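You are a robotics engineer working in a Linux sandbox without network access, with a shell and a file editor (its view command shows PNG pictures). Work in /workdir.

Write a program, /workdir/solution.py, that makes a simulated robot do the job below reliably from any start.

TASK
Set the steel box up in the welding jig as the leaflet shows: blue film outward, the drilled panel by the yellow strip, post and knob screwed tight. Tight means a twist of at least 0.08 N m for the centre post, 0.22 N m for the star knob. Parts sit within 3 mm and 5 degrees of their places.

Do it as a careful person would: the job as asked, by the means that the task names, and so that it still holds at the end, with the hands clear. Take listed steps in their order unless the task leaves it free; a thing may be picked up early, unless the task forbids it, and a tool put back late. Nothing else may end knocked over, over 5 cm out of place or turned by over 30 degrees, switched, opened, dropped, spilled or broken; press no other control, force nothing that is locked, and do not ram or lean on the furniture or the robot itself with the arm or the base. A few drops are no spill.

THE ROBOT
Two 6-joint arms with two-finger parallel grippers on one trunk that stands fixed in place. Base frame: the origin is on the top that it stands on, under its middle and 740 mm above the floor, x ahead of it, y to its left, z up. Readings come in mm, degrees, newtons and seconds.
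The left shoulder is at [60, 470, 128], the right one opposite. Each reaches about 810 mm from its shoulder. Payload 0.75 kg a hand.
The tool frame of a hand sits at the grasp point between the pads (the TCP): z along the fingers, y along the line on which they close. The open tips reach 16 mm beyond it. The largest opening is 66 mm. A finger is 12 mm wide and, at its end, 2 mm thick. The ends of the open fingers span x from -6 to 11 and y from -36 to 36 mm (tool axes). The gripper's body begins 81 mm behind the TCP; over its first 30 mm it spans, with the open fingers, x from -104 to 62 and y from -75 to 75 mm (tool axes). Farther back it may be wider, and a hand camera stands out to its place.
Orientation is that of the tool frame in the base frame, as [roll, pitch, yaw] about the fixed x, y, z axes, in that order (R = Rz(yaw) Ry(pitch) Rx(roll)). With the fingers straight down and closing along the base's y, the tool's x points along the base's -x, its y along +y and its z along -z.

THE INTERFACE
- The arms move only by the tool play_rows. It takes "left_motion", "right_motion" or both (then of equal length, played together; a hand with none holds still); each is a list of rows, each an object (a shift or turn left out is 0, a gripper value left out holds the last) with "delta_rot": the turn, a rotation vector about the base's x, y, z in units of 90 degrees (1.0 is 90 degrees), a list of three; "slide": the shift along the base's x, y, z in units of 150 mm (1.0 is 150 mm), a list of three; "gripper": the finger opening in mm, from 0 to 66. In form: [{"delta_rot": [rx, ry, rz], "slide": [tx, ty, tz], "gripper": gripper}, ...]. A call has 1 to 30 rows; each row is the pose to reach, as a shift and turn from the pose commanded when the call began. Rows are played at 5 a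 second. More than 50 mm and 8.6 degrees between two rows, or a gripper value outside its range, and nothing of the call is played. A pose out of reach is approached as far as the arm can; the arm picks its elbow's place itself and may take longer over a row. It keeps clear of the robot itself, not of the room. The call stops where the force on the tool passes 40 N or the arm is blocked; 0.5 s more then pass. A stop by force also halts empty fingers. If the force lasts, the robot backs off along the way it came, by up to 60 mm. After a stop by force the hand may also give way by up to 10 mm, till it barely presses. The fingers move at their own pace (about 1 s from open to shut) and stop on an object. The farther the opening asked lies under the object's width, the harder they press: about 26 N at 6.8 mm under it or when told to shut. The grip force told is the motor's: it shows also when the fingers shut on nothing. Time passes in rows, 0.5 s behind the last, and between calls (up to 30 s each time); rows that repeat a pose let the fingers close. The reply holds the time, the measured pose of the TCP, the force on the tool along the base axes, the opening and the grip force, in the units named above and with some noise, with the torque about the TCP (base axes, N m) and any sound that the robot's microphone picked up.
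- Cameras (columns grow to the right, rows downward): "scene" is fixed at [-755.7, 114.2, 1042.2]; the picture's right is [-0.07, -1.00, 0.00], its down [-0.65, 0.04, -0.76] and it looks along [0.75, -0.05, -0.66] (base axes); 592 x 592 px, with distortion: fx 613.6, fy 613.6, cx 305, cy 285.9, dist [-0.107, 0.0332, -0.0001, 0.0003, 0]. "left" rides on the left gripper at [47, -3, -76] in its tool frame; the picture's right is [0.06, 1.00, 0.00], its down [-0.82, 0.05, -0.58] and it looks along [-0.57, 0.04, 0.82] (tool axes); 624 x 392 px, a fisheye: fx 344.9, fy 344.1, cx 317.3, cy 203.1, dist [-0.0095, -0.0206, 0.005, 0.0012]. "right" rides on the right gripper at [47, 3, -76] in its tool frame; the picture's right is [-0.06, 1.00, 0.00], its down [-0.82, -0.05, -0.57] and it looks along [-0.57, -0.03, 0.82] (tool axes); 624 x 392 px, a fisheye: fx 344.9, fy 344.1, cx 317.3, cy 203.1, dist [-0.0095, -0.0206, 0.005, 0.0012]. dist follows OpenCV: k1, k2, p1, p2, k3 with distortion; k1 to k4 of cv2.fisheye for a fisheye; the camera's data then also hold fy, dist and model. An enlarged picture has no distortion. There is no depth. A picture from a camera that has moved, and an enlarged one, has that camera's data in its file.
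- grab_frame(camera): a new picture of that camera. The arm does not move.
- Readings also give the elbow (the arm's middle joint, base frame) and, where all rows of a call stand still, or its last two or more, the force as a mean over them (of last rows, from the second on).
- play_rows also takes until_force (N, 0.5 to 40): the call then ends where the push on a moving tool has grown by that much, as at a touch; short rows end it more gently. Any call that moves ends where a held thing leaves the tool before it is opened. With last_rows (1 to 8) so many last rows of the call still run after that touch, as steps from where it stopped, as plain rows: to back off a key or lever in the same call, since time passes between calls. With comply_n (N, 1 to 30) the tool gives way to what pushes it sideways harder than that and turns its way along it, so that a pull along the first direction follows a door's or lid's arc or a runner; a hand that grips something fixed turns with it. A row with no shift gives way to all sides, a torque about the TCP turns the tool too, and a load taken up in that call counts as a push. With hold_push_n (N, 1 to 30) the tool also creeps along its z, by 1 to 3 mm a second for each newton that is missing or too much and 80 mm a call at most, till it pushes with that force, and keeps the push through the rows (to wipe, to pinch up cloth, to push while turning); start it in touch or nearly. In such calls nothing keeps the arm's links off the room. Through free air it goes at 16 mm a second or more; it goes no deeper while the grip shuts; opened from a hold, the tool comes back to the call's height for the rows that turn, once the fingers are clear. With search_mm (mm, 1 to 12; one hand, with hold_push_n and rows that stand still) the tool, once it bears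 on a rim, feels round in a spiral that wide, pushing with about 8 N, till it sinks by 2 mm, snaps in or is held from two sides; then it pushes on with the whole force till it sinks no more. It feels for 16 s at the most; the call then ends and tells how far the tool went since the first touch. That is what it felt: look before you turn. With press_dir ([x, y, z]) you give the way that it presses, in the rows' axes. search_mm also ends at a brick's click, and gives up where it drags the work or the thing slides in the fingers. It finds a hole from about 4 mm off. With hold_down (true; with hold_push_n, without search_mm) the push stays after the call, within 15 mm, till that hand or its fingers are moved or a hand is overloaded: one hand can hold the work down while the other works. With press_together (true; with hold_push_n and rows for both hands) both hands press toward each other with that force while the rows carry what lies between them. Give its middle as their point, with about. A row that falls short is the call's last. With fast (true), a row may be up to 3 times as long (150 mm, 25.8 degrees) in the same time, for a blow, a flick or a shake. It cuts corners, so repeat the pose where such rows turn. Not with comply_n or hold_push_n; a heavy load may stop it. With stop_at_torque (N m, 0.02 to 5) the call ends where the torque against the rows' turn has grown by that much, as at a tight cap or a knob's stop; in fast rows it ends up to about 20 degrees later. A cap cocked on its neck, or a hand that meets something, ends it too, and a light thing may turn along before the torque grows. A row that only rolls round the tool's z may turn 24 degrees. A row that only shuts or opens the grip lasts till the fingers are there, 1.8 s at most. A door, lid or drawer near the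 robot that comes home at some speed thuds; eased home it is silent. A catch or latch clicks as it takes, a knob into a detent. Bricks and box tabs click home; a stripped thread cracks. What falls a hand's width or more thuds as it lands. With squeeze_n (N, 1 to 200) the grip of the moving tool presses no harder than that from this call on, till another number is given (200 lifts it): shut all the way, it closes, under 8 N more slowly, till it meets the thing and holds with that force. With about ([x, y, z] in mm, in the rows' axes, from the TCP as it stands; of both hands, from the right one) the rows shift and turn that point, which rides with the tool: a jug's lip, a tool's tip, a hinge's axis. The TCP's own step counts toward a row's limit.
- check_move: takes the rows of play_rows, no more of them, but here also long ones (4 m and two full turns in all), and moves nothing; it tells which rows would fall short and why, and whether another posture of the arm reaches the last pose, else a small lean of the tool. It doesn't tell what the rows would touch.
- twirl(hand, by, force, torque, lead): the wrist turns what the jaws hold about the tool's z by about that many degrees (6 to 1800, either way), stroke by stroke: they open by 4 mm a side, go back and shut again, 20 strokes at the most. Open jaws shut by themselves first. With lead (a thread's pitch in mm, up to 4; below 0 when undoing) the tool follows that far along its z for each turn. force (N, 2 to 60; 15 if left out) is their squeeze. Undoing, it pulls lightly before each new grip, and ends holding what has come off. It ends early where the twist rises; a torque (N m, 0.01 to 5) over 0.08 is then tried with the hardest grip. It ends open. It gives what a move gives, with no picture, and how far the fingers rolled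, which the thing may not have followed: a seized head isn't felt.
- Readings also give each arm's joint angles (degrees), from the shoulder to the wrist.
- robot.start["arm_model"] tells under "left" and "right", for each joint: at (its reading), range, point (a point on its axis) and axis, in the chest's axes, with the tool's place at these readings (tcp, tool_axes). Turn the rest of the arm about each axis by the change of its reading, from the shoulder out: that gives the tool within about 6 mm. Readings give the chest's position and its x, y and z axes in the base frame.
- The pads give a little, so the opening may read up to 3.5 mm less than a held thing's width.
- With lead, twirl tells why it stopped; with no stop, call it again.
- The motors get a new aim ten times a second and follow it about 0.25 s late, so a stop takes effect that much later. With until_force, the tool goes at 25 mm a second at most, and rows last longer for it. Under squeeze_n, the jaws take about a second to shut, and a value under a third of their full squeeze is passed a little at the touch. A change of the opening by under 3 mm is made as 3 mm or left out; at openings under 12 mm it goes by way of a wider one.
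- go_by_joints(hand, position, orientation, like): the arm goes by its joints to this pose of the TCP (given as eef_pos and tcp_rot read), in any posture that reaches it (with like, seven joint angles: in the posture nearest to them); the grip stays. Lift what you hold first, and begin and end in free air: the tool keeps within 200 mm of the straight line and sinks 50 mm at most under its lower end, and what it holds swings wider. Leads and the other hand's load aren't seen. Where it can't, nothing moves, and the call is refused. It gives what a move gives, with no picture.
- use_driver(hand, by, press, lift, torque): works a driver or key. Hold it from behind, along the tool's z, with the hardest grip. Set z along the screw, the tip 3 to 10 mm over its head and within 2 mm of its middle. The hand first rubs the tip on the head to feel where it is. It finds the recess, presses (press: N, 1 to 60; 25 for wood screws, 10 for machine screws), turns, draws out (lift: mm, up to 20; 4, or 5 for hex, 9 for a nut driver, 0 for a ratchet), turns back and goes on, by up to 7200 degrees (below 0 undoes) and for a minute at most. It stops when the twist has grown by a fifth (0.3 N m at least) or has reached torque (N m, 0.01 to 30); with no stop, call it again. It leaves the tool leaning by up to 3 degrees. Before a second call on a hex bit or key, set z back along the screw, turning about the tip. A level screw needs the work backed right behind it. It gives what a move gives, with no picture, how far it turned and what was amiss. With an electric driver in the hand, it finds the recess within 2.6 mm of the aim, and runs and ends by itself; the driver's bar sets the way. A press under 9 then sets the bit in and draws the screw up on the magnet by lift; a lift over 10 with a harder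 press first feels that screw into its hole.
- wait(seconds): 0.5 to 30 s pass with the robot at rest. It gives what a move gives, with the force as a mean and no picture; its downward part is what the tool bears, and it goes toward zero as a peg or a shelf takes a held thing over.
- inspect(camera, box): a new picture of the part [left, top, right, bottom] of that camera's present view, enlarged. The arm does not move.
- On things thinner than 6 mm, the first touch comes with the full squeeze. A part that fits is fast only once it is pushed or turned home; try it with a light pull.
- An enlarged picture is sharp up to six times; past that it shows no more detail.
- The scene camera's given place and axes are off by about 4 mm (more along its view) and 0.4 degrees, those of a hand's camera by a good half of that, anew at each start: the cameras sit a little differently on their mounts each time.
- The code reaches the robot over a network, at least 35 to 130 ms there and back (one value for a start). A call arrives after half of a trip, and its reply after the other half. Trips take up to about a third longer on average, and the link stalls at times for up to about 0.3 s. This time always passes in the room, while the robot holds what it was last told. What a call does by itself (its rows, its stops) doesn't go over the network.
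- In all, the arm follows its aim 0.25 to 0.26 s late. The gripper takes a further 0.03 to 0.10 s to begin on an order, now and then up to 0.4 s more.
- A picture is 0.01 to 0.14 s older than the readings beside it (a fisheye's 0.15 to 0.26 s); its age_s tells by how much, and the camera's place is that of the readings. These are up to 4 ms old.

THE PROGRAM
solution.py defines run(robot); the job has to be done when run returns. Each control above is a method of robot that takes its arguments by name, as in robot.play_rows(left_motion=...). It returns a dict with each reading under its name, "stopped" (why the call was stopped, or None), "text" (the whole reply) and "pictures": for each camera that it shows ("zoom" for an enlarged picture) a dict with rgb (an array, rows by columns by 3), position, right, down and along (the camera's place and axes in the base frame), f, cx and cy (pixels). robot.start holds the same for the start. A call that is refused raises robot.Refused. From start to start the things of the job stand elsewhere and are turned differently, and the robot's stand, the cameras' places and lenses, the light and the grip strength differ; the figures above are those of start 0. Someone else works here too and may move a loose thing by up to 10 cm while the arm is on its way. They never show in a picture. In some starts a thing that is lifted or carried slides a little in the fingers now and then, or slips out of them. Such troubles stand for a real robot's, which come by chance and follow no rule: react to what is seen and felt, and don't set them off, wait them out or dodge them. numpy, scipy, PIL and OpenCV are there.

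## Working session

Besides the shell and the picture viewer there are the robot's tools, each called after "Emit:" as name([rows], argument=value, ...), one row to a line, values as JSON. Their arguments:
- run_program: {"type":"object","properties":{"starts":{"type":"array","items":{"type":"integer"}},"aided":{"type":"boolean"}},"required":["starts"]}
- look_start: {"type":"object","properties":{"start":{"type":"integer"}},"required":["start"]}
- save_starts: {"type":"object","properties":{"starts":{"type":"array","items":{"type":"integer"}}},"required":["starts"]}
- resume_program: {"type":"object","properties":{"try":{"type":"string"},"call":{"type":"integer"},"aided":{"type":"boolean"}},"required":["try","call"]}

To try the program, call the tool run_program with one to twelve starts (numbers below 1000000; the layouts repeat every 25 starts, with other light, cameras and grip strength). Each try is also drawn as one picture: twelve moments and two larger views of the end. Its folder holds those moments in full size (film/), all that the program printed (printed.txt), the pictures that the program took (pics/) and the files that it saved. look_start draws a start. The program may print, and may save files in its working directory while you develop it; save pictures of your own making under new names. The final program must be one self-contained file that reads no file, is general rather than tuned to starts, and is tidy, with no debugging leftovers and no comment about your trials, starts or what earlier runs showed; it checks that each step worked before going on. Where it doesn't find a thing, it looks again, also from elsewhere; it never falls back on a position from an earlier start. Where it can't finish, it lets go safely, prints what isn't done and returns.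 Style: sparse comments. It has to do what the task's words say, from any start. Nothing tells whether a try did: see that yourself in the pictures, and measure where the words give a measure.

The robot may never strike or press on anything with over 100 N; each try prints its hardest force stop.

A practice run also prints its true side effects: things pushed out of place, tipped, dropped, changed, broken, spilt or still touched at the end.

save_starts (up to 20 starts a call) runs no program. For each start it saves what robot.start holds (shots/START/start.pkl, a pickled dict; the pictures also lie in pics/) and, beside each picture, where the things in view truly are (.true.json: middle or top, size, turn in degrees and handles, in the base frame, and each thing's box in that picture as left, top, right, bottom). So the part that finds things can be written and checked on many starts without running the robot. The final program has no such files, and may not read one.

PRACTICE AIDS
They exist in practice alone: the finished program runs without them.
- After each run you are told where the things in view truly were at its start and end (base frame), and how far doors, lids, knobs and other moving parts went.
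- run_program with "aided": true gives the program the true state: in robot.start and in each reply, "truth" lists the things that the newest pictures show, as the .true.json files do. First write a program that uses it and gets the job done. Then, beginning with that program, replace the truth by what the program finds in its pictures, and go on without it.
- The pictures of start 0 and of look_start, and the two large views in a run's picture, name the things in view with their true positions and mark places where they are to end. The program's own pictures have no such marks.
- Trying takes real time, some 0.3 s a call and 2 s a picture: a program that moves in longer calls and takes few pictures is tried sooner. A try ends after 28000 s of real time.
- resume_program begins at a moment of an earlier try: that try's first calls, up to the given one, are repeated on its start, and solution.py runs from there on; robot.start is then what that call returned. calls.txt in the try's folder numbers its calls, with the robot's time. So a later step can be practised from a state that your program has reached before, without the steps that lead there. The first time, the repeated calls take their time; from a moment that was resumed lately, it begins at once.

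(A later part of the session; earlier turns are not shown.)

View /workdir/pics/m0.png

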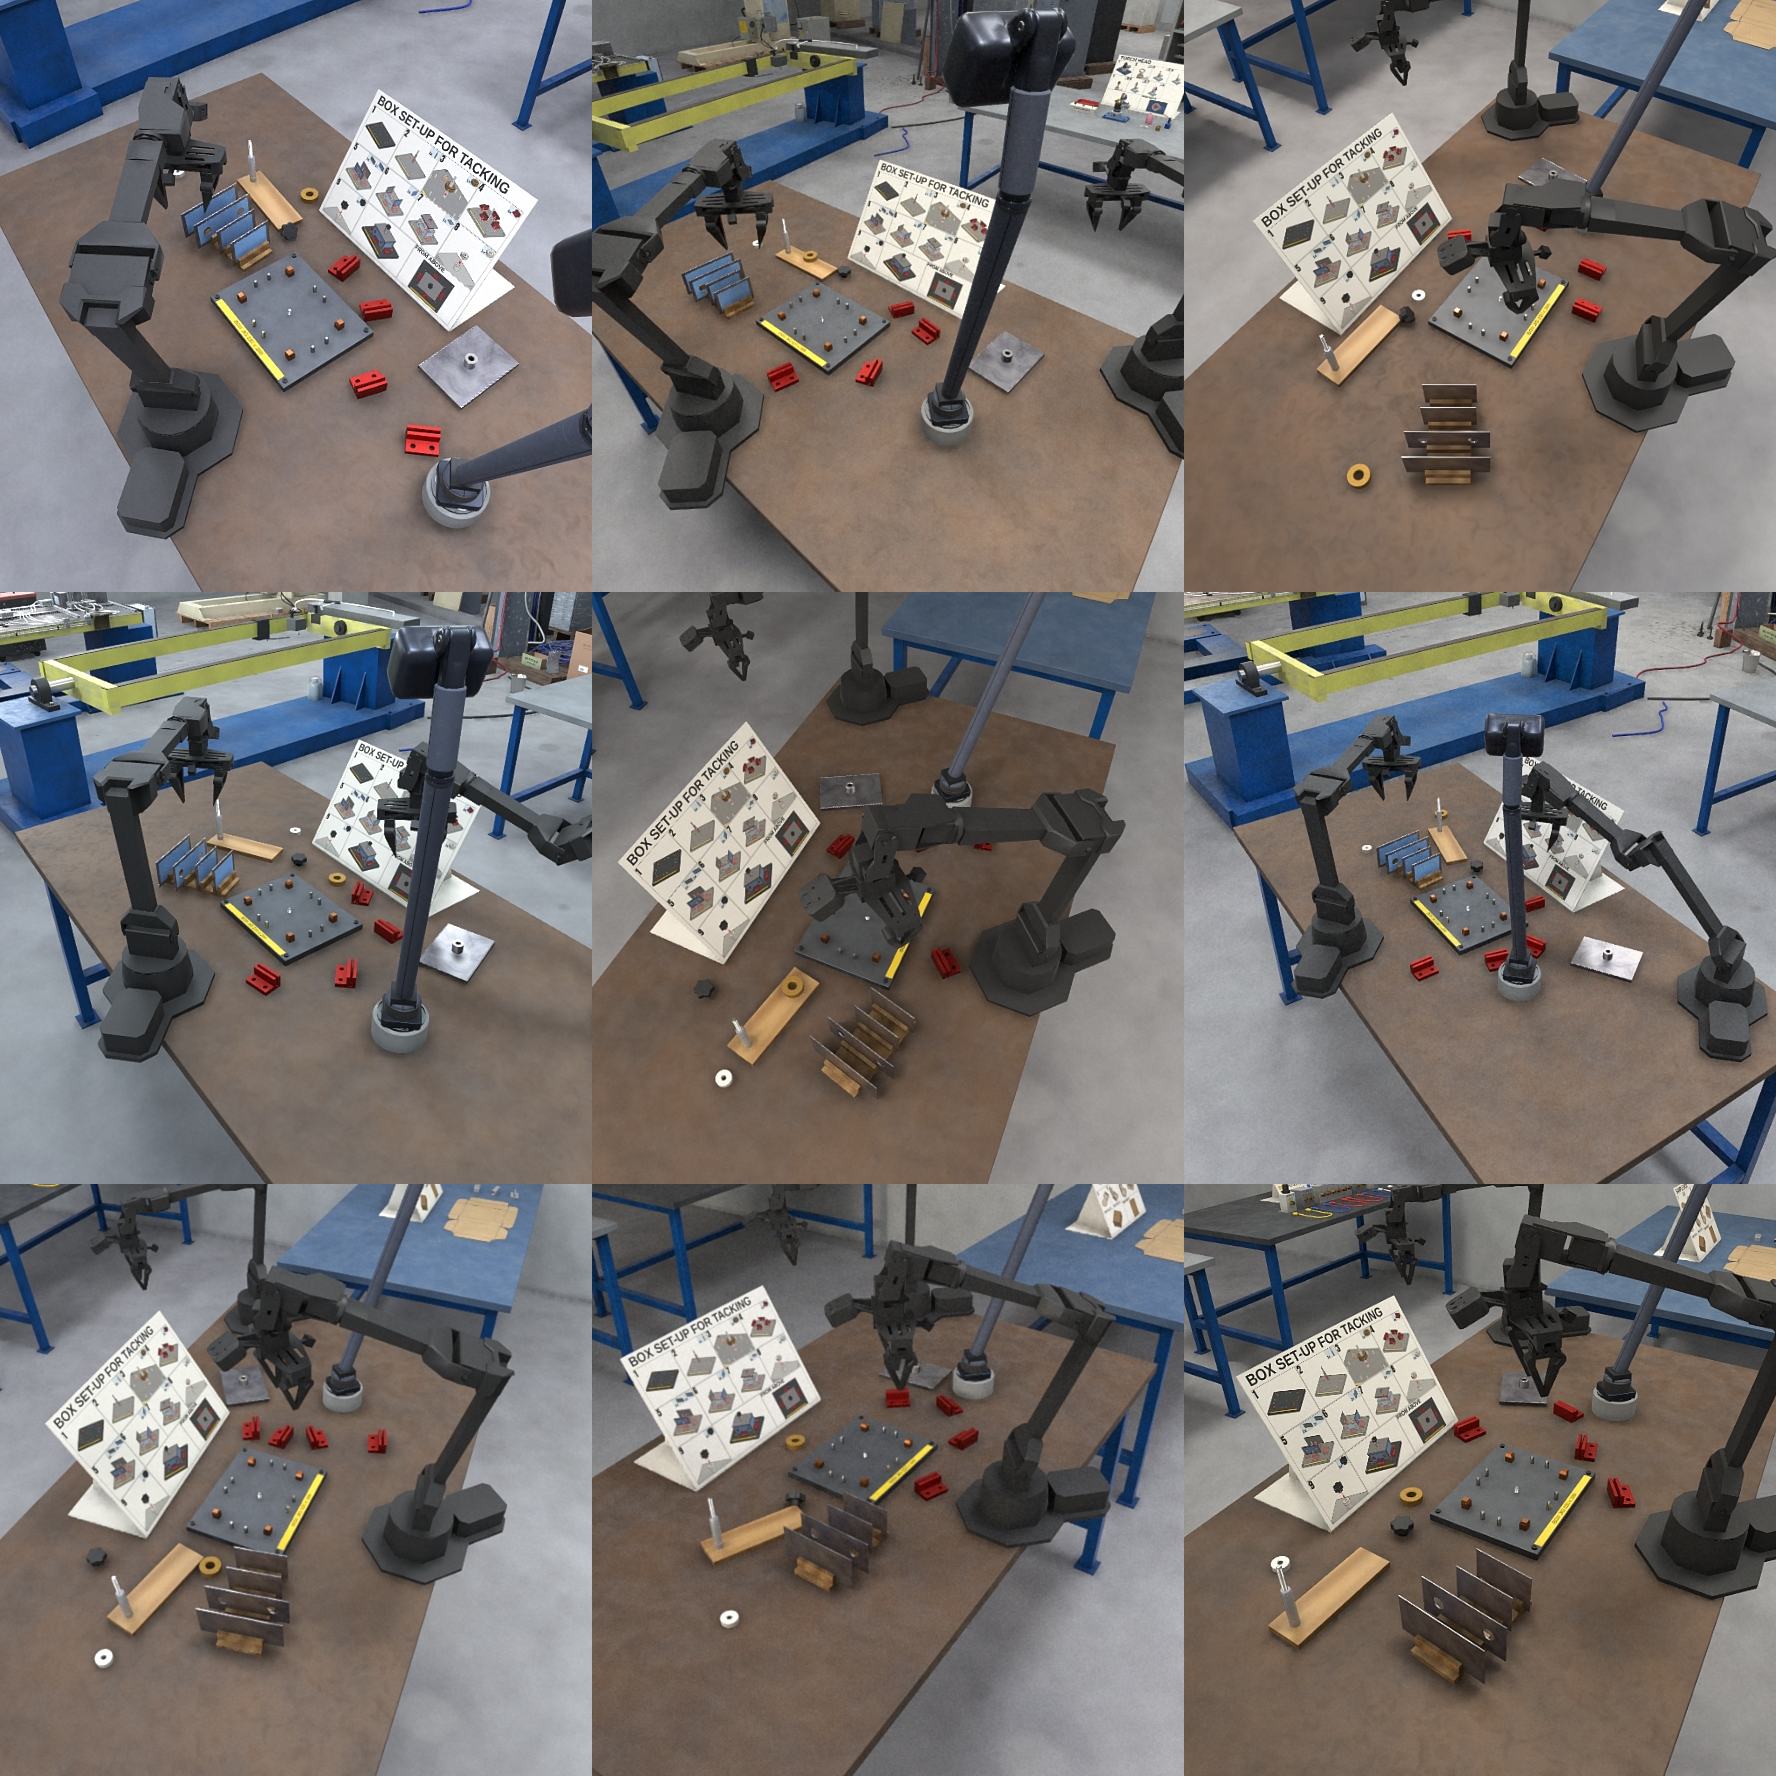

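```bash
cd /workdir; cat > tab.py <<'E'
import json,pickle,numpy as np,glob
for s in range(20):
    st=pickle.load(open(f'shots/{s}/start.pkl','rb'))
    T={}
    for c in('scene','left','right'):
        for t in json.load(open(f'shots/{s}/pics/000_{c}.true.json'))['things']:
            T[(t['name'],tuple(t['centre']))]=t
    print('==',s,'L',st['left_eef_pos'],st['left_tcp_rot'],'R',st['right_eef_pos'],'cam',st['pictures']['scene']['position'],st['pictures']['scene']['f'],st['pictures']['scene']['rgb'].shape, st['arm_model']['left']['point'][0],st['chest position'])
    print('  ', '; '.join(f"{t['name'][:7]} {int(t['centre'][0])},{int(t['centre'][1])},{int(t['centre'][2])} y{int(t['yaw'])}"+(f" T{t['tilt']}" if t['tilt'] else '') for k,t in sorted(T.items())))
E
python3 tab.py
```

```text
== 0 L [307.6, 321.9, 300.6] [179.5, -1.0, -180.0] R [394.9, -469.3, 201.8] cam [-755.7  114.2 1042.2] 613.6 (592, 592, 3) [60.0, 470.0, -48.0] [-0.1, 0.0, 128.0]
   centre  584,421,70 y-106; drilled 454,492,45 y-62; leaflet 601,101,133 y-137; long si 495,513,45 y-62; panel r 434,481,14 y-152; peg boa 563,349,12 y-106; purge r 659,492,7 y42; short s 373,449,45 y-62; short s 413,470,45 y-62; slotted 92,115,14 y55; slotted 214,63,14 y-154; slotted 344,56,14 y-148; slotted 422,146,14 y-1; star kn 528,199,12 y160 T180; thrust  778,344,5 y162; top cov 153,-81,15 y-31
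== 1 L [320.4, 493.7, 283.1] [179.9, -1.0, -180.0] R [395.2, -469.9, 202.4] cam [-375.8  172.2  944.6] 597.2 (592, 592, 3) [60.0, 470.0, -48.0] [-0.0, 0.1, 127.9]
   centre  696,479,70 y-139; drilled 518,503,45 y-38; long si 547,539,45 y-38; panel r 504,484,14 y-128; peg boa 639,430,12 y-139; purge r 668,338,7 y56; short s 462,430,45 y-38; short s 490,466,45 y-38; slotted 86,54,14 y-88; slotted 187,156,14 y118; slotted 357,157,14 y110; slotted 457,232,14 y146; star kn 538,365,15 y174 T54; thrust  707,671,5 y132; top cov 254,-26,15 y135
== 2 L [304.0, 395.4, 260.8] [179.6, -1.0, 180.0] R [394.9, -470.2, 202.2] cam [-532.3  144.7  761.3] 459.3 (592, 592, 3) [60.0, 470.0, -48.0] [-0.1, 0.0, 128.2]
   centre  636,364,70 y-133; drilled 471,532,45 y-51; long si 507,561,45 y-51; panel r 453,517,14 y-141; peg boa 585,309,12 y-133; purge r 597,296,19 y17; short s 399,474,45 y-51; short s 435,503,45 y-51; slotted 143,144,14 y154; slotted 143,330,14 y-62; slotted 256,4,14 y-145; slotted 350,53,14 y105; star kn 517,197,12 y18; thrust  706,468,5 y83; top cov 151,-164,15 y131
== 3 L [301.4, 377.3, 248.8] [179.6, -0.9, 179.9] R [395.0, -469.4, 202.0] cam [461.9 914.5 952.9] 534.3 (592, 592, 3) [60.0, 470.0, -48.0] [0.0, 0.1, 128.0]
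   centre  647,306,70 y-137; drilled 451,522,45 y-13; long si 462,566,45 y-13; panel r 446,499,14 y-103; peg boa 592,255,12 y-137; purge r 619,539,7 y156; short s 431,432,45 y-13; short s 441,477,45 y-13; slotted 45,168,14 y-44; slotted 98,278,14 y-42; slotted 109,-14,14 y42; slotted 330,13,14 y176; star kn 489,210,16 y136 T57; thrust  453,154,5 y62; top cov 38,-165,15 y126
== 4 L [387.2, 459.5, 253.2] [179.9, -1.2, -180.0] R [287.2, -7.1, 217.6] cam [-819.2   56.2  852.7] 631.5 (592, 592, 3) [60.0, 470.0, -48.0] [0.0, 0.2, 128.0]
   centre  624,491,70 y-108; drilled 436,515,45 y-15; leaflet 567,30,133 y-136; long si 448,559,45 y-15; panel r 430,492,14 y-105; peg boa 601,420,12 y-108; purge r 477,160,7 y-47; short s 413,426,45 y-15; short s 425,470,45 y-15; slotted 91,268,14 y-124; slotted 132,108,14 y-178; slotted 287,27,14 y46; slotted 415,94,14 y-9; star kn 544,265,12 y148; thrust  707,299,5 y-58; top cov 239,-116,15 y153
== 5 L [346.6, 462.6, 324.6] [179.9, -1.0, 179.9] R [394.5, -470.0, 202.3] cam [ 502.2  890.6 1048.3] 579.0 (592, 592, 3) [60.0, 470.0, -48.0] [0.1, -0.1, 127.9]
   centre  617,426,70 y-146; drilled 428,522,45 y-60; long si 467,545,45 y-60; panel r 408,510,14 y-150; peg boa 555,384,12 y-146; purge r 506,348,19 y-161; short s 348,476,45 y-60; short s 388,499,45 y-60; slotted -19,141,14 y-122; slotted 116,93,14 y-173; slotted 203,406,14 y-89; slotted 301,34,14 y32; star kn 672,286,12 y169; thrust  675,471,5 y-16; top cov 220,-129,15 y164
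== 6 L [376.5, 406.9, 267.8] [179.8, -1.1, 179.9] R [287.3, 7.1, 219.1] cam [-1245.   -184.   1184.4] 728.9 (592, 592, 3) [60.0, 470.0, -48.0] [-0.2, -0.0, 128.1]
   centre  625,359,70 y-148; drilled 422,399,45 y-38; leaflet 521,-5,133 y-133; long si 451,435,45 y-38; panel r 408,380,14 y-128; peg boa 561,320,12 y-148; purge r 733,383,7 y-113; short s 366,326,45 y-38; short s 394,362,45 y-38; slotted 0,231,14 y-45; slotted 66,64,14 y-60; slotted 134,-9,14 y-112; slotted 318,20,14 y129; star kn 453,203,12 y14; thrust  490,551,5 y-117; top cov 135,-196,15 y78
== 7 L [278.4, 313.0, 323.5] [179.5, -0.8, 179.8] R [394.4, -469.0, 201.9] cam [ 550.2 1047.5  905. ] 571.6 (592, 592, 3) [60.0, 470.0, -48.0] [0.0, -0.0, 128.0]
   centre  629,428,70 y-145; drilled 429,510,45 y-35; leaflet 495,36,133 y-131; long si 455,548,45 y-35; panel r 415,491,14 y-125; peg boa 567,386,12 y-145; purge r 462,380,7 y41; short s 376,434,45 y-35; short s 402,472,45 y-35; slotted 0,188,14 y63; slotted 124,119,14 y-98; slotted 201,82,14 y44; slotted 257,29,14 y71; star kn 663,279,12 y-124; thrust  686,494,5 y6; top cov 215,-154,15 y80
== 8 L [286.4, 446.2, 323.9] [179.9, -0.9, -179.9] R [394.8, -470.5, 202.0] cam [ 506.8 1500.2  923.4] 728.9 (592, 592, 3) [60.0, 470.0, -48.0] [0.1, -0.1, 127.9]
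   centre  624,472,70 y-158; drilled 419,539,45 y-46; long si 452,571,45 y-46; panel r 402,523,14 y-136; peg boa 555,444,12 y-158; purge r 454,156,7 y145; short s 352,475,45 y-46; short s 385,507,45 y-46; slotted 81,80,14 y-74; slotted 87,219,14 y34; slotted 196,28,14 y174; slotted 200,377,14 y-157; star kn 474,370,16 y124 T57; thrust  611,647,5 y130; top cov 123,-99,15 y-41
== 9 L [329.1, 346.1, 301.3] [179.5, -0.9, 179.9] R [394.4, -469.6, 202.0] cam [ 601.2 1079.2  695.8] 601.7 (592, 592, 3) [60.0, 470.0, -48.0] [0.1, -0.1, 127.9]
   centre  717,458,70 y-138; drilled 485,537,45 y-54; leaflet 572,41,133 y-135; long si 522,564,45 y-54; panel r 467,524,14 y-144; peg boa 661,408,12 y-138; purge r 502,204,7 y30; short s 411,483,45 y-54; short s 448,510,45 y-54; slotted 109,-6,14 y-64; slotted 127,302,14 y-102; slotted 131,147,14 y-120; slotted 344,15,14 y-156; star kn 532,289,12 y-135; thrust  738,320,5 y-77; top cov 169,-145,15 y-110
== 10 L [326.0, 463.9, 291.6] [179.9, -0.9, 180.0] R [394.7, -470.2, 202.4] cam [-550.6  -21.3 1288.1] 522.5 (592, 592, 3) [60.0, 470.0, -48.0] [-0.2, -0.2, 127.9]
   centre  626,411,70 y-151; drilled 439,519,45 y-48; long si 473,549,45 y-48; panel r 421,504,14 y-138; peg boa 560,374,12 y-151; purge r 706,315,7 y18; short s 370,458,45 y-48; short s 404,488,45 y-48; slotted 69,210,14 y13; slotted 90,65,14 y49; slotted 201,1,14 y142; slotted 272,41,14 y-33; star kn 472,338,24 y-165; thrust  521,610,5 y76; top cov 144,-175,15 y5
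== 11 L [324.8, 419.9, 306.8] [179.7, -1.0, -179.9] R [287.1, -2.6, 217.9] cam [ 754.2 1353.1  973.3] 728.9 (592, 592, 3) [60.0, 470.0, -48.0] [0.1, -0.0, 128.0]
   centre  678,468,70 y-133; drilled 526,539,45 y-38; leaflet 540,9,133 y-137; long si 555,576,45 y-38; panel r 512,521,14 y-128; peg boa 627,413,12 y-133; purge r 755,519,7 y163; short s 469,467,45 y-38; short s 498,503,45 y-38; slotted 80,206,14 y-29; slotted 159,70,14 y-97; slotted 289,-1,14 y-117; slotted 404,124,14 y86; star kn 481,302,12 y90; thrust  761,294,5 y109; top cov 201,-185,15 y136
== 12 L [348.3, 469.1, 324.1] [179.9, -1.1, 179.7] R [394.7, -469.8, 201.8] cam [-1138.2    12.   1219.7] 651.1 (592, 592, 3) [60.0, 470.0, -48.0] [0.0, -0.1, 127.9]
   centre  684,458,70 y-163; drilled 438,542,45 y-41; long si 468,577,45 y-41; panel r 423,525,14 y-131; peg boa 612,436,12 y-163; purge r 467,316,7 y141; short s 377,473,45 y-41; short s 407,507,45 y-41; slotted 88,291,14 y-76; slotted 137,131,14 y-161; slotted 284,20,14 y-66; slotted 361,73,14 y-148; star kn 515,428,24 y0; thrust  421,398,5 y-126; top cov 225,-180,15 y113
== 13 L [293.3, 372.7, 272.6] [179.6, -0.8, 179.9] R [394.8, -468.7, 202.6] cam [ 487.8 1161.4  719.6] 561.0 (592, 592, 3) [60.0, 470.0, -48.0] [0.1, 0.0, 128.0]
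   centre  623,441,70 y-117; drilled 437,459,45 y-61; long si 478,481,45 y-61; panel r 417,447,14 y-151; peg boa 589,374,12 y-117; purge r 675,505,7 y-162; short s 357,414,45 y-61; short s 397,436,45 y-61; slotted 105,16,14 y-142; slotted 170,363,14 y162; slotted 227,-29,14 y-148; slotted 402,96,14 y139; star kn 643,270,12 y120; thrust  518,213,5 y-8; top cov 164,-167,15 y-73
== 14 L [308.2, 441.2, 255.6] [179.8, -1.0, -179.9] R [394.7, -469.8, 201.8] cam [-1113.9  -292.2  1154.3] 728.9 (592, 592, 3) [60.0, 470.0, -48.0] [0.1, 0.2, 128.1]
   centre  721,456,70 y-107; drilled 556,481,45 y-48; long si 590,512,45 y-48; panel r 539,466,14 y-138; purge r 518,297,7 y7; short s 488,420,45 y-48; short s 522,451,45 y-48; slotted 92,177,14 y32; slotted 104,86,14 y16; slotted 224,49,14 y-84; slotted 382,70,14 y18; star kn 756,289,12 y72 T180; thrust  391,501,5 y-149; top cov 238,-186,15 y-31
== 15 L [331.8, 334.1, 271.9] [179.4, -1.0, 180.0] R [286.5, 6.1, 217.3] cam [-480.1  224.8  848.8] 600.9 (592, 592, 3) [60.0, 470.0, -48.0] [0.1, 0.0, 128.1]
   centre  735,419,70 y-151; drilled 503,448,45 y-30; leaflet 552,7,133 y-135; long si 526,488,45 y-30; panel r 492,429,14 y-120; peg boa 669,383,12 y-151; purge r 743,483,7 y102; short s 457,369,45 y-30; short s 480,409,45 y-30; slotted 47,140,14 y110; slotted 80,251,14 y75; slotted 325,14,14 y-179; slotted 413,126,14 y-41; star kn 558,230,12 y-78; thrust  529,285,5 y143; top cov 218,-127,15 y-88
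== 16 L [297.1, 451.5, 264.5] [179.9, -0.9, 180.0] R [394.4, -469.3, 201.8] cam [ 551.5 1099.9  783.7] 523.9 (592, 592, 3) [60.0, 470.0, -48.0] [0.0, -0.1, 128.1]
   centre  602,445,70 y-126; drilled 475,572,45 y-37; long si 502,608,45 y-37; panel r 461,553,14 y-127; peg boa 558,384,12 y-126; purge r 513,271,13 y127 T19; short s 420,498,45 y-37; short s 447,535,45 y-37; slotted 36,238,14 y-102; slotted 113,161,14 y100; slotted 241,81,14 y0; slotted 396,188,14 y123; star kn 459,313,15 y23 T7; thrust  727,433,5 y-26; top cov 166,-172,15 y-67
== 17 L [283.7, 347.0, 346.3] [179.5, -0.9, -180.0] R [394.5, -469.6, 202.0] cam [-457.   160.6  870.6] 474.7 (592, 592, 3) [60.0, 470.0, -48.0] [0.1, 0.1, 128.0]
   centre  656,429,70 y-127; drilled 477,472,45 y-31; long si 500,512,45 y-31; panel r 465,453,14 y-121; purge r 663,273,7 y-152; short s 429,393,45 y-31; short s 453,433,45 y-31; slotted 95,178,14 y-44; slotted 115,14,14 y-58; slotted 202,78,14 y-41; slotted 251,17,14 y-115; star kn 516,247,12 y86; thrust  780,228,5 y59; top cov 278,-169,15 y-25
== 18 L [342.0, 368.3, 310.7] [179.6, -1.0, -180.0] R [395.0, -469.5, 202.6] cam [ 388.3  791.7 1022.1] 549.3 (592, 592, 3) [60.0, 470.0, -48.0] [-0.1, -0.1, 128.1]
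   centre  724,435,70 y-108; drilled 491,461,45 y-57; long si 530,486,45 y-57; panel r 472,449,14 y-147; purge r 671,315,19 y51; short s 414,411,45 y-57; short s 453,436,45 y-57; slotted 111,313,14 y-59; slotted 137,156,14 y-151; slotted 192,84,14 y73; slotted 271,27,14 y-57; star kn 549,299,12 y-19; thrust  637,517,5 y-125; top cov 198,-181,15 y-105
== 19 L [332.6, 412.2, 291.9] [179.7, -1.0, -179.9] R [394.7, -469.4, 201.8] cam [ 722.1 1081.9  752. ] 561.5 (592, 592, 3) [60.0, 470.0, -48.0] [0.1, 0.2, 128.1]
   centre  660,475,70 y-127; drilled 499,518,45 y-29; long si 522,558,45 y-29; panel r 488,498,14 y-119; peg boa 614,415,12 y-127; purge r 506,303,7 y-171; short s 454,438,45 y-29; short s 477,478,45 y-29; slotted 31,265,14 y-152; slotted 76,187,14 y132; slotted 273,1,14 y-95; slotted 383,93,14 y16; star kn 658,262,12 y-128; thrust  706,336,5 y157; top cov 161,-81,15 y-37
```

```bash
cd /workdir; cat > solution.py <<'E'
import numpy as np
def run(robot):
    for b in ([360,120,440,200],[410,150,490,230],[450,180,530,260],[335,160,415,240],[380,195,460,275],[425,220,505,300],[315,195,395,275],[350,205,420,275],[395,250,465,320],[410,320,520,410],[340,360,400,410],[230,130,320,240],[200,240,380,400]):
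        r=robot.inspect(camera='scene',box=b)
E
```

```text
(no output)
```

Emit:
run_program(starts=[1], aided=true)

```text
start 1: the program ran to its end; ended at 1 s after 13 calls; force stops 0; side effects: none; picture: runs/003_start1/film.png
truly, at the start (base frame, mm): slotted block middle [187.0, 156.0, 14.0], turned 118.0 degrees; drilled side panel middle [518.0, 503.0, 45.0], turned -38.0 degrees; slotted block middle [357.0, 157.0, 14.0], turned 110.0 degrees; short side panel middle [490.0, 466.0, 45.0], turned -38.0 degrees; slotted block middle [457.0, 232.0, 14.0], turned 146.0 degrees; long side panel middle [547.0, 539.0, 45.0], turned -38.0 degrees; slotted block middle [86.0, 54.0, 14.0], turned -88.0 degrees; short side panel middle [462.0, 430.0, 45.0], turned -38.0 degrees; purge ring middle [668.0, 338.0, 7.0], turned 56.0 degrees; top cover middle [254.0, -26.0, 15.0], turned 135.0 degrees; thrust washer middle [707.0, 671.0, 5.0], turned 132.0 degrees; centre post middle [696.0, 479.0, 70.0], turned -139.0 degrees; star knob middle [538.0, 365.0, 15.0], turned 174.0 degrees; panel rack middle [504.0, 484.0, 14.0], turned -128.0 degrees; peg board middle [639.0, 430.0, 12.0], turned -139.0 degrees
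truly, at the end (base frame, mm): slotted block middle [187.0, 156.0, 14.0], turned 118.0 degrees; drilled side panel middle [518.0, 503.0, 45.0], turned -38.0 degrees; slotted block middle [357.0, 157.0, 14.0], turned 110.0 degrees; short side panel middle [490.0, 466.0, 45.0], turned -38.0 degrees; slotted block middle [457.0, 232.0, 14.0], turned 146.0 degrees; long side panel middle [547.0, 539.0, 45.0], turned -38.0 degrees; slotted block middle [86.0, 54.0, 14.0], turned -88.0 degrees; short side panel middle [462.0, 430.0, 45.0], turned -38.0 degrees; purge ring middle [668.0, 338.0, 7.0], turned 56.0 degrees; top cover middle [254.0, -26.0, 15.0], turned 135.0 degrees; thrust washer middle [707.0, 671.0, 5.0], turned 132.0 degrees; centre post middle [696.0, 479.0, 70.0], turned -139.0 degrees; star knob middle [538.0, 365.0, 15.0], turned 174.0 degrees; panel rack middle [504.0, 484.0, 14.0], turned -128.0 degrees; peg board middle [639.0, 430.0, 12.0], turned -139.0 degrees
```

```bash
cd /workdir; cat > mont.py <<'E'
import sys
from PIL import Image, ImageDraw
def mont(files,out,cols=3,scale=1.0,label=True):
    ims=[Image.open(f).convert('RGB') for f in files]
    w=int(max(i.width for i in ims)*scale);h=int(max(i.height for i in ims)*scale)
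    rows=(len(ims)+cols-1)//cols
    W=Image.new('RGB',(w*cols,h*rows))
    for k,i in enumerate(ims):
        j=i.resize((int(i.width*scale),int(i.height*scale)),Image.LANCZOS) if scale!=1 else i
        if label: ImageDraw.Draw(j).text((3,3),'/'.join(files[k].split('/')[-3:]).replace('pics/',''),fill=(255,255,0))
        W.paste(j,(w*(k%cols),h*(k//cols)))
    W.save(out)
if __name__=='__main__':
    mont(sys.argv[4:],sys.argv[1],int(sys.argv[2]),float(sys.argv[3]))
E
python3 mont.py pics/a.png 3 1 runs/003_start1/pics/00[1-9]_zoom.png; python3 mont.py pics/b.png 2 1 runs/003_start1/pics/01[0-3]_zoom.png
```

```text
(no output)
```

View /workdir/pics/a.png

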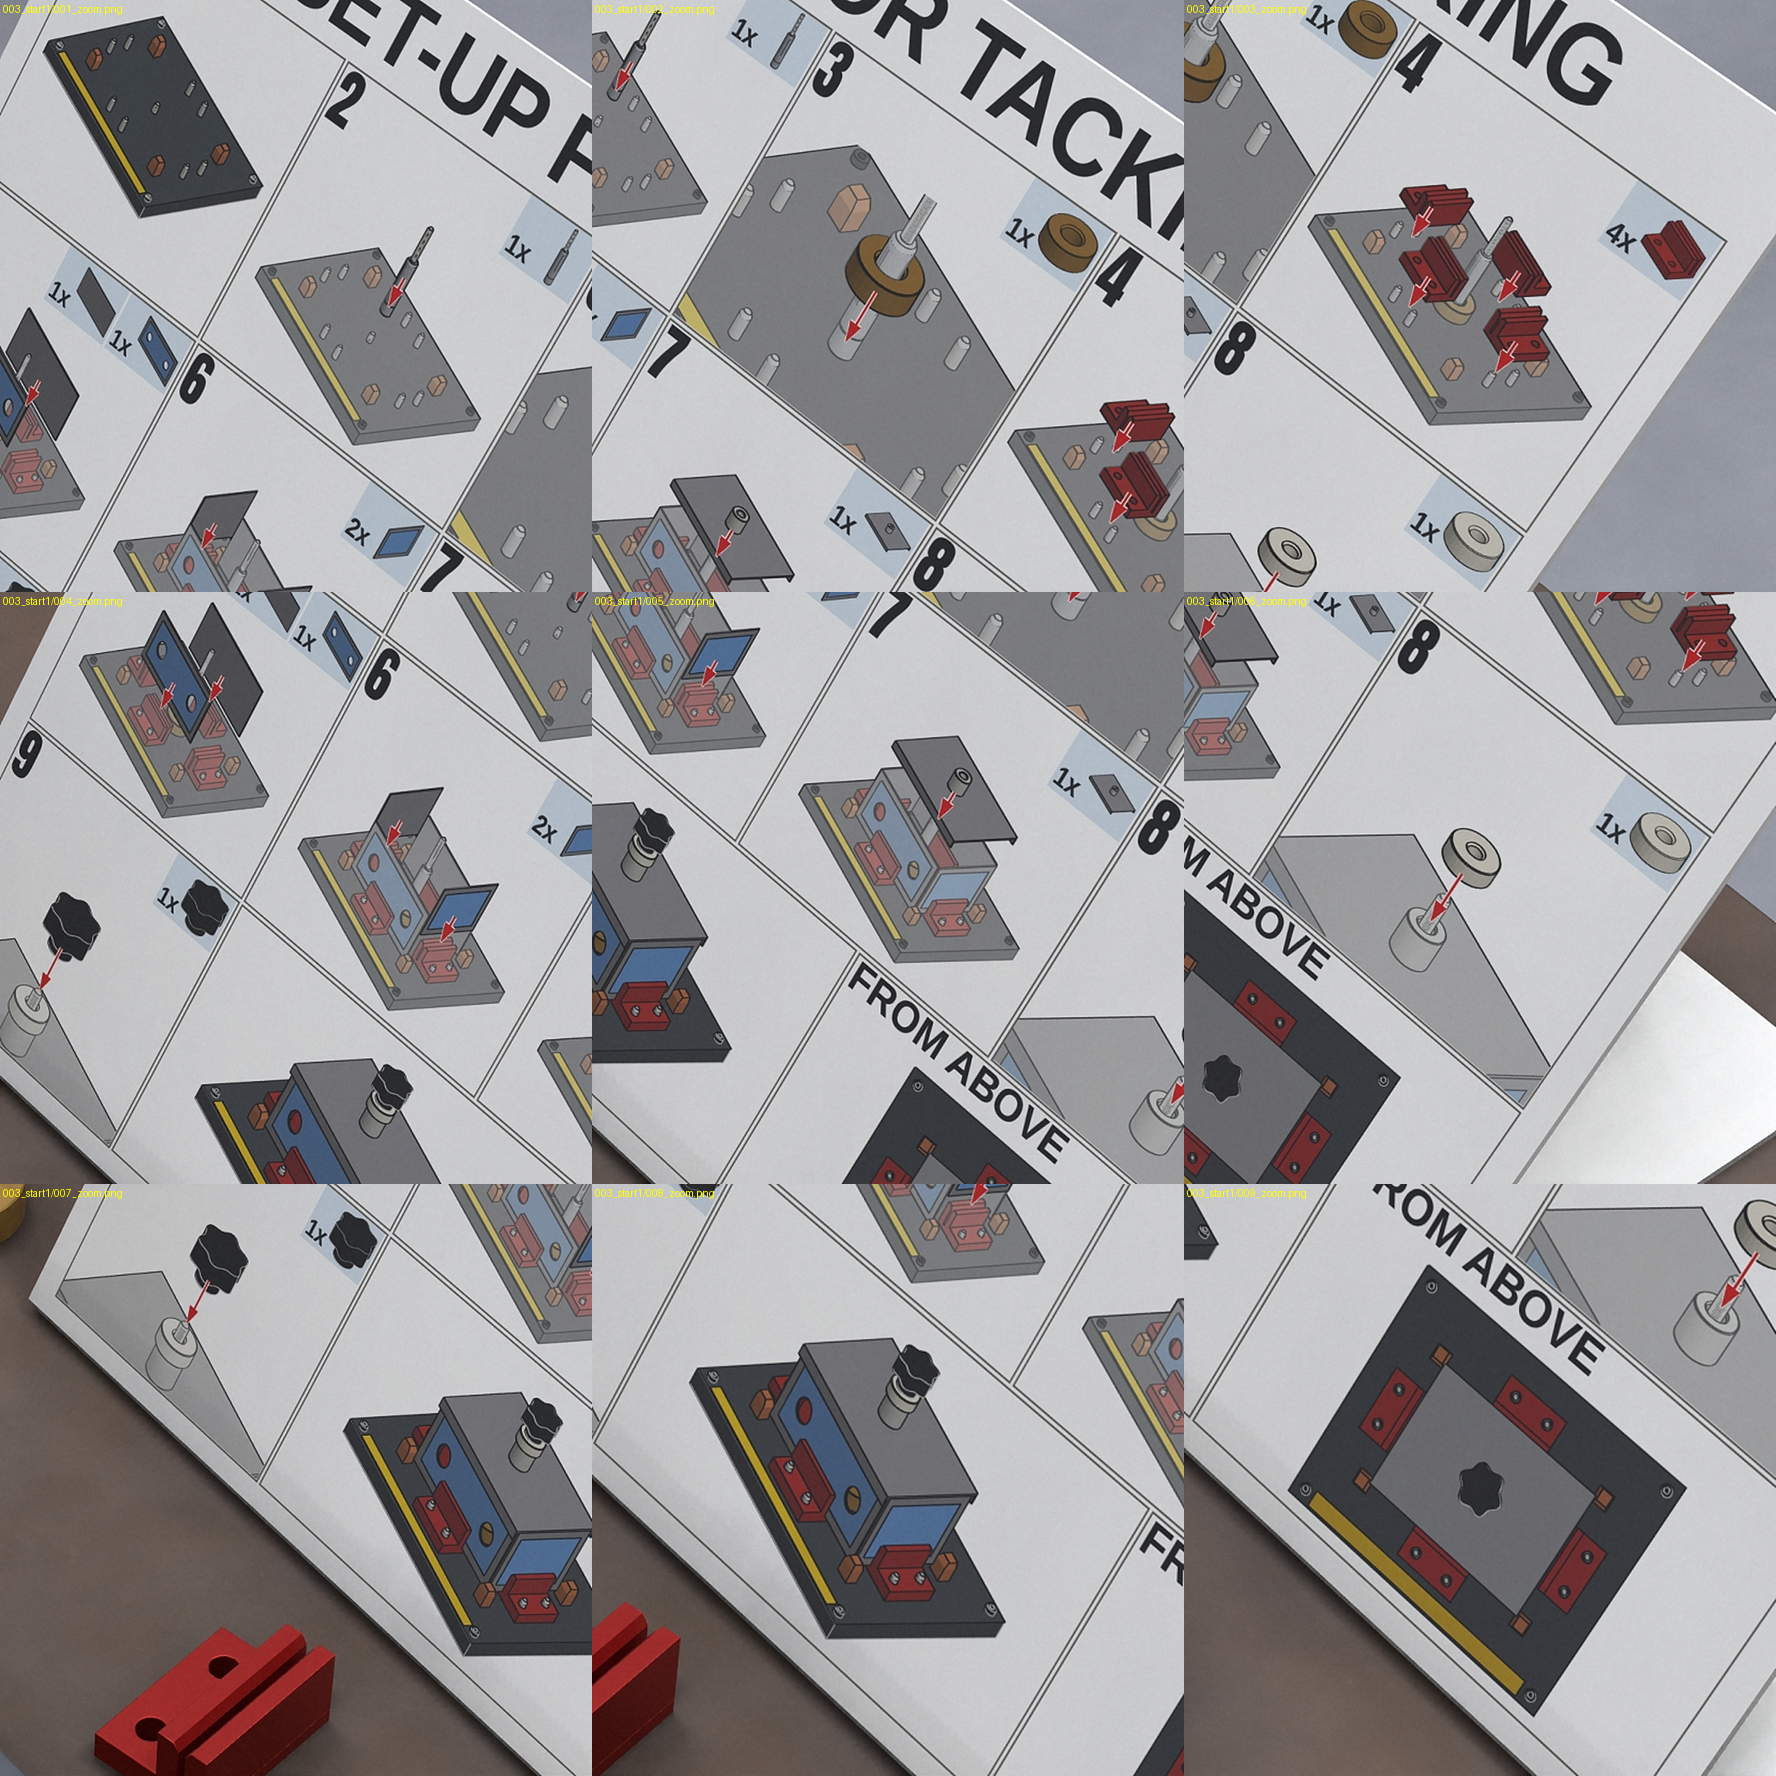

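View /workdir/pics/b.png

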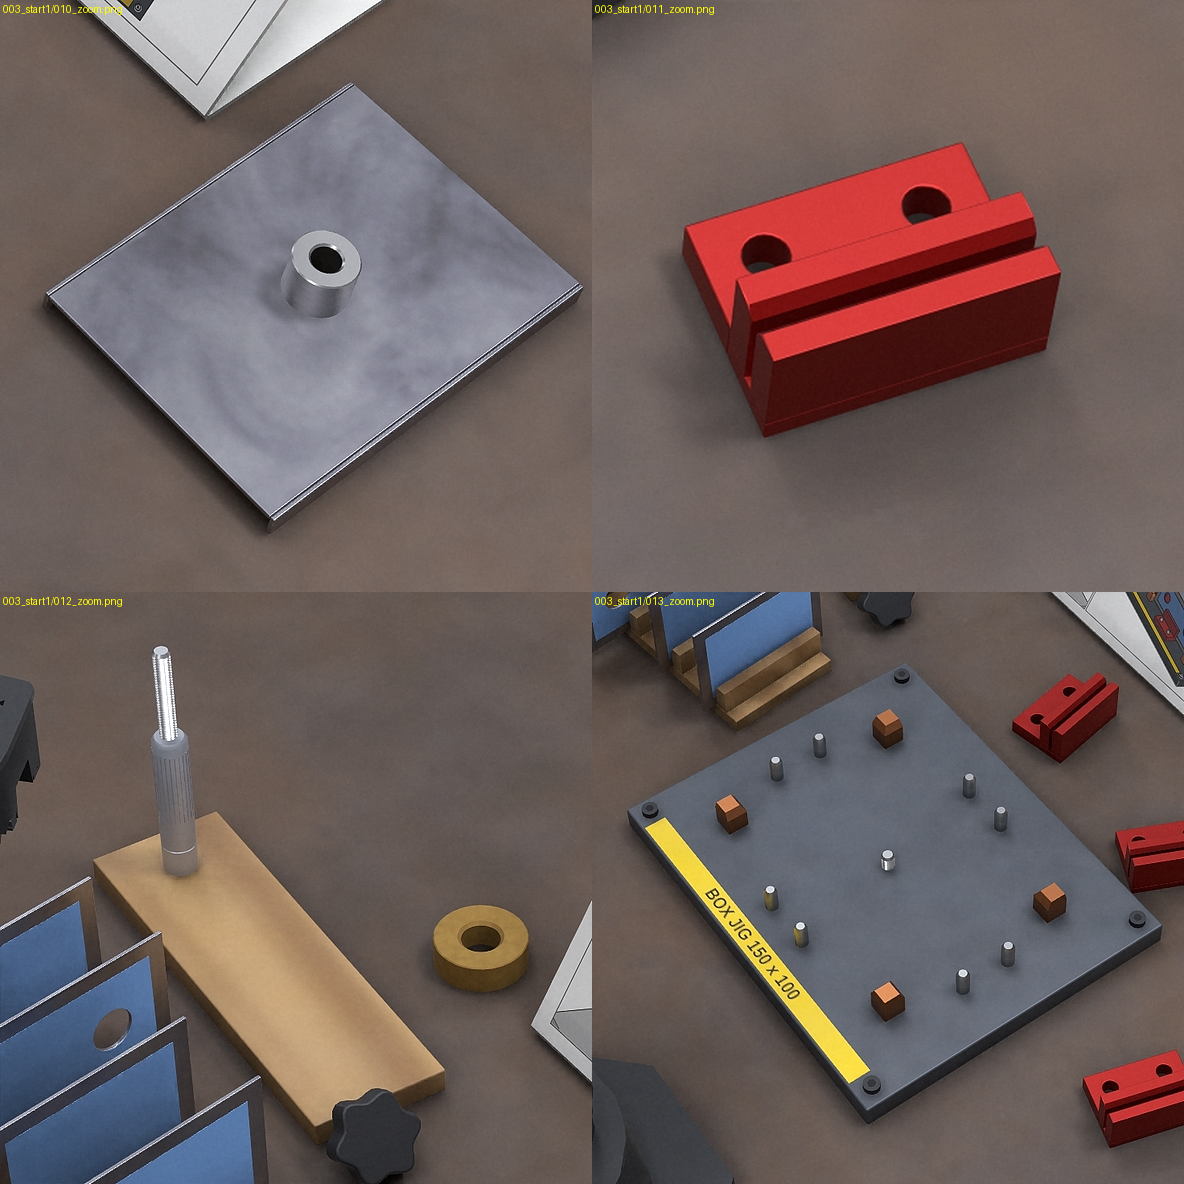

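```bash
cd /workdir; cat > t1.py <<'E'
import json,pickle,numpy as np
from scipy.spatial.transform import Rotation as Ro
np.set_printoptions(precision=3,suppress=True,linewidth=200)
for s in range(20):
    st=pickle.load(open(f'shots/{s}/start.pkl','rb'))
    for h in ('left',):
        p=st['pictures'][h]
        R=Ro.from_euler('xyz',st[h+'_tcp_rot'],degrees=True).as_matrix()
        C=np.array([p['right'],p['down'],p['along']]).T
        print(s,h,p['rgb'].shape,p['f'],p['fy'],p['cx'],p['cy'],p['dist'],p['model'],R.T@(p['position']-np.array(st[h+'_eef_pos'])),(R.T@C)[:,2],(R.T@C)[:,0], '| scene',st['pictures']['scene'].get('model'))
E
python3 t1.py; python3 mont.py pics/a.png 3 1 shots/{1,2,3,4,5,6,7,8,9,10,11,12}/pics/000_left.png
```

```text
0 left (392, 624, 3) 344.9 344.1 317.3 203.1 [-0.009 -0.021  0.005  0.001] fisheye [ 46.425  -3.741 -75.537] [-0.574  0.034  0.818] [ 0.059  0.998 -0.001] | scene radial
1 left (392, 624, 3) 344.9 344.1 317.3 203.1 [-0.009 -0.021  0.005  0.001] fisheye [ 46.23   -2.568 -75.809] [-0.574  0.033  0.818] [0.06  0.998 0.002] | scene radial
2 left (392, 624, 3) 344.9 344.1 317.3 203.1 [-0.009 -0.021  0.005  0.001] fisheye [ 46.43   -2.771 -75.822] [-0.574  0.034  0.818] [ 0.058  0.998 -0.001] | scene radial
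3 left (392, 624, 3) 344.9 344.1 317.3 203.1 [-0.009 -0.021  0.005  0.001] fisheye [ 47.888  -2.853 -75.679] [-0.573  0.036  0.819] [ 0.061  0.998 -0.002] | scene radial
4 left (392, 624, 3) 344.9 344.1 317.3 203.1 [-0.009 -0.021  0.005  0.001] fisheye [ 47.398  -3.768 -75.831] [-0.574  0.034  0.818] [0.06  0.998 0.   ] | scene radial
5 left (392, 624, 3) 344.9 344.1 317.3 203.1 [-0.009 -0.021  0.005  0.001] fisheye [ 46.827  -3.647 -76.001] [-0.573  0.034  0.819] [0.06  0.998 0.   ] | scene radial
6 left (392, 624, 3) 344.9 344.1 317.3 203.1 [-0.009 -0.021  0.005  0.001] fisheye [ 47.159  -3.515 -75.921] [-0.574  0.034  0.818] [0.06  0.998 0.001] | scene radial
7 left (392, 624, 3) 344.9 344.1 317.3 203.1 [-0.009 -0.021  0.005  0.001] fisheye [ 46.951  -2.2   -75.674] [-0.574  0.036  0.818] [ 0.062  0.998 -0.001] | scene radial
8 left (392, 624, 3) 344.9 344.1 317.3 203.1 [-0.009 -0.021  0.005  0.001] fisheye [ 47.803  -2.986 -75.864] [-0.574  0.033  0.818] [0.059 0.998 0.   ] | scene radial
9 left (392, 624, 3) 344.9 344.1 317.3 203.1 [-0.009 -0.021  0.005  0.001] fisheye [ 47.791  -2.02  -75.779] [-0.573  0.035  0.819] [ 0.06   0.998 -0.001] | scene radial
10 left (392, 624, 3) 344.9 344.1 317.3 203.1 [-0.009 -0.021  0.005  0.001] fisheye [ 46.698  -2.368 -75.88 ] [-0.575  0.033  0.818] [0.059 0.998 0.001] | scene radial
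11 left (392, 624, 3) 344.9 344.1 317.3 203.1 [-0.009 -0.021  0.005  0.001] fisheye [ 47.132  -2.024 -75.701] [-0.572  0.035  0.819] [0.061 0.998 0.   ] | scene radial
12 left (392, 624, 3) 344.9 344.1 317.3 203.1 [-0.009 -0.021  0.005  0.001] fisheye [ 47.05   -3.406 -76.017] [-0.575  0.034  0.817] [0.06  0.998 0.001] | scene radial
13 left (392, 624, 3) 344.9 344.1 317.3 203.1 [-0.009 -0.021  0.005  0.001] fisheye [ 47.36   -3.45  -76.072] [-0.572  0.034  0.819] [ 0.059  0.998 -0.001] | scene radial
14 left (392, 624, 3) 344.9 344.1 317.3 203.1 [-0.009 -0.021  0.005  0.001] fisheye [ 46.432  -2.757 -75.611] [-0.574  0.033  0.818] [0.059 0.998 0.001] | scene radial
15 left (392, 624, 3) 344.9 344.1 317.3 203.1 [-0.009 -0.021  0.005  0.001] fisheye [ 46.93   -2.006 -75.818] [-0.574  0.034  0.818] [0.06  0.998 0.001] | scene radial
16 left (392, 624, 3) 344.9 344.1 317.3 203.1 [-0.009 -0.021  0.005  0.001] fisheye [ 46.598  -3.168 -75.883] [-0.573  0.034  0.819] [0.061 0.998 0.001] | scene radial
17 left (392, 624, 3) 344.9 344.1 317.3 203.1 [-0.009 -0.021  0.005  0.001] fisheye [ 47.697  -2.238 -75.883] [-0.575  0.035  0.818] [ 0.059  0.998 -0.001] | scene radial
18 left (392, 624, 3) 344.9 344.1 317.3 203.1 [-0.009 -0.021  0.005  0.001] fisheye [ 47.835  -3.669 -76.104] [-0.574  0.034  0.818] [0.06  0.998 0.001] | scene radial
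19 left (392, 624, 3) 344.9 344.1 317.3 203.1 [-0.009 -0.021  0.005  0.001] fisheye [ 47.039  -1.722 -76.101] [-0.572  0.035  0.819] [ 0.061  0.998 -0.   ] | scene radial
```

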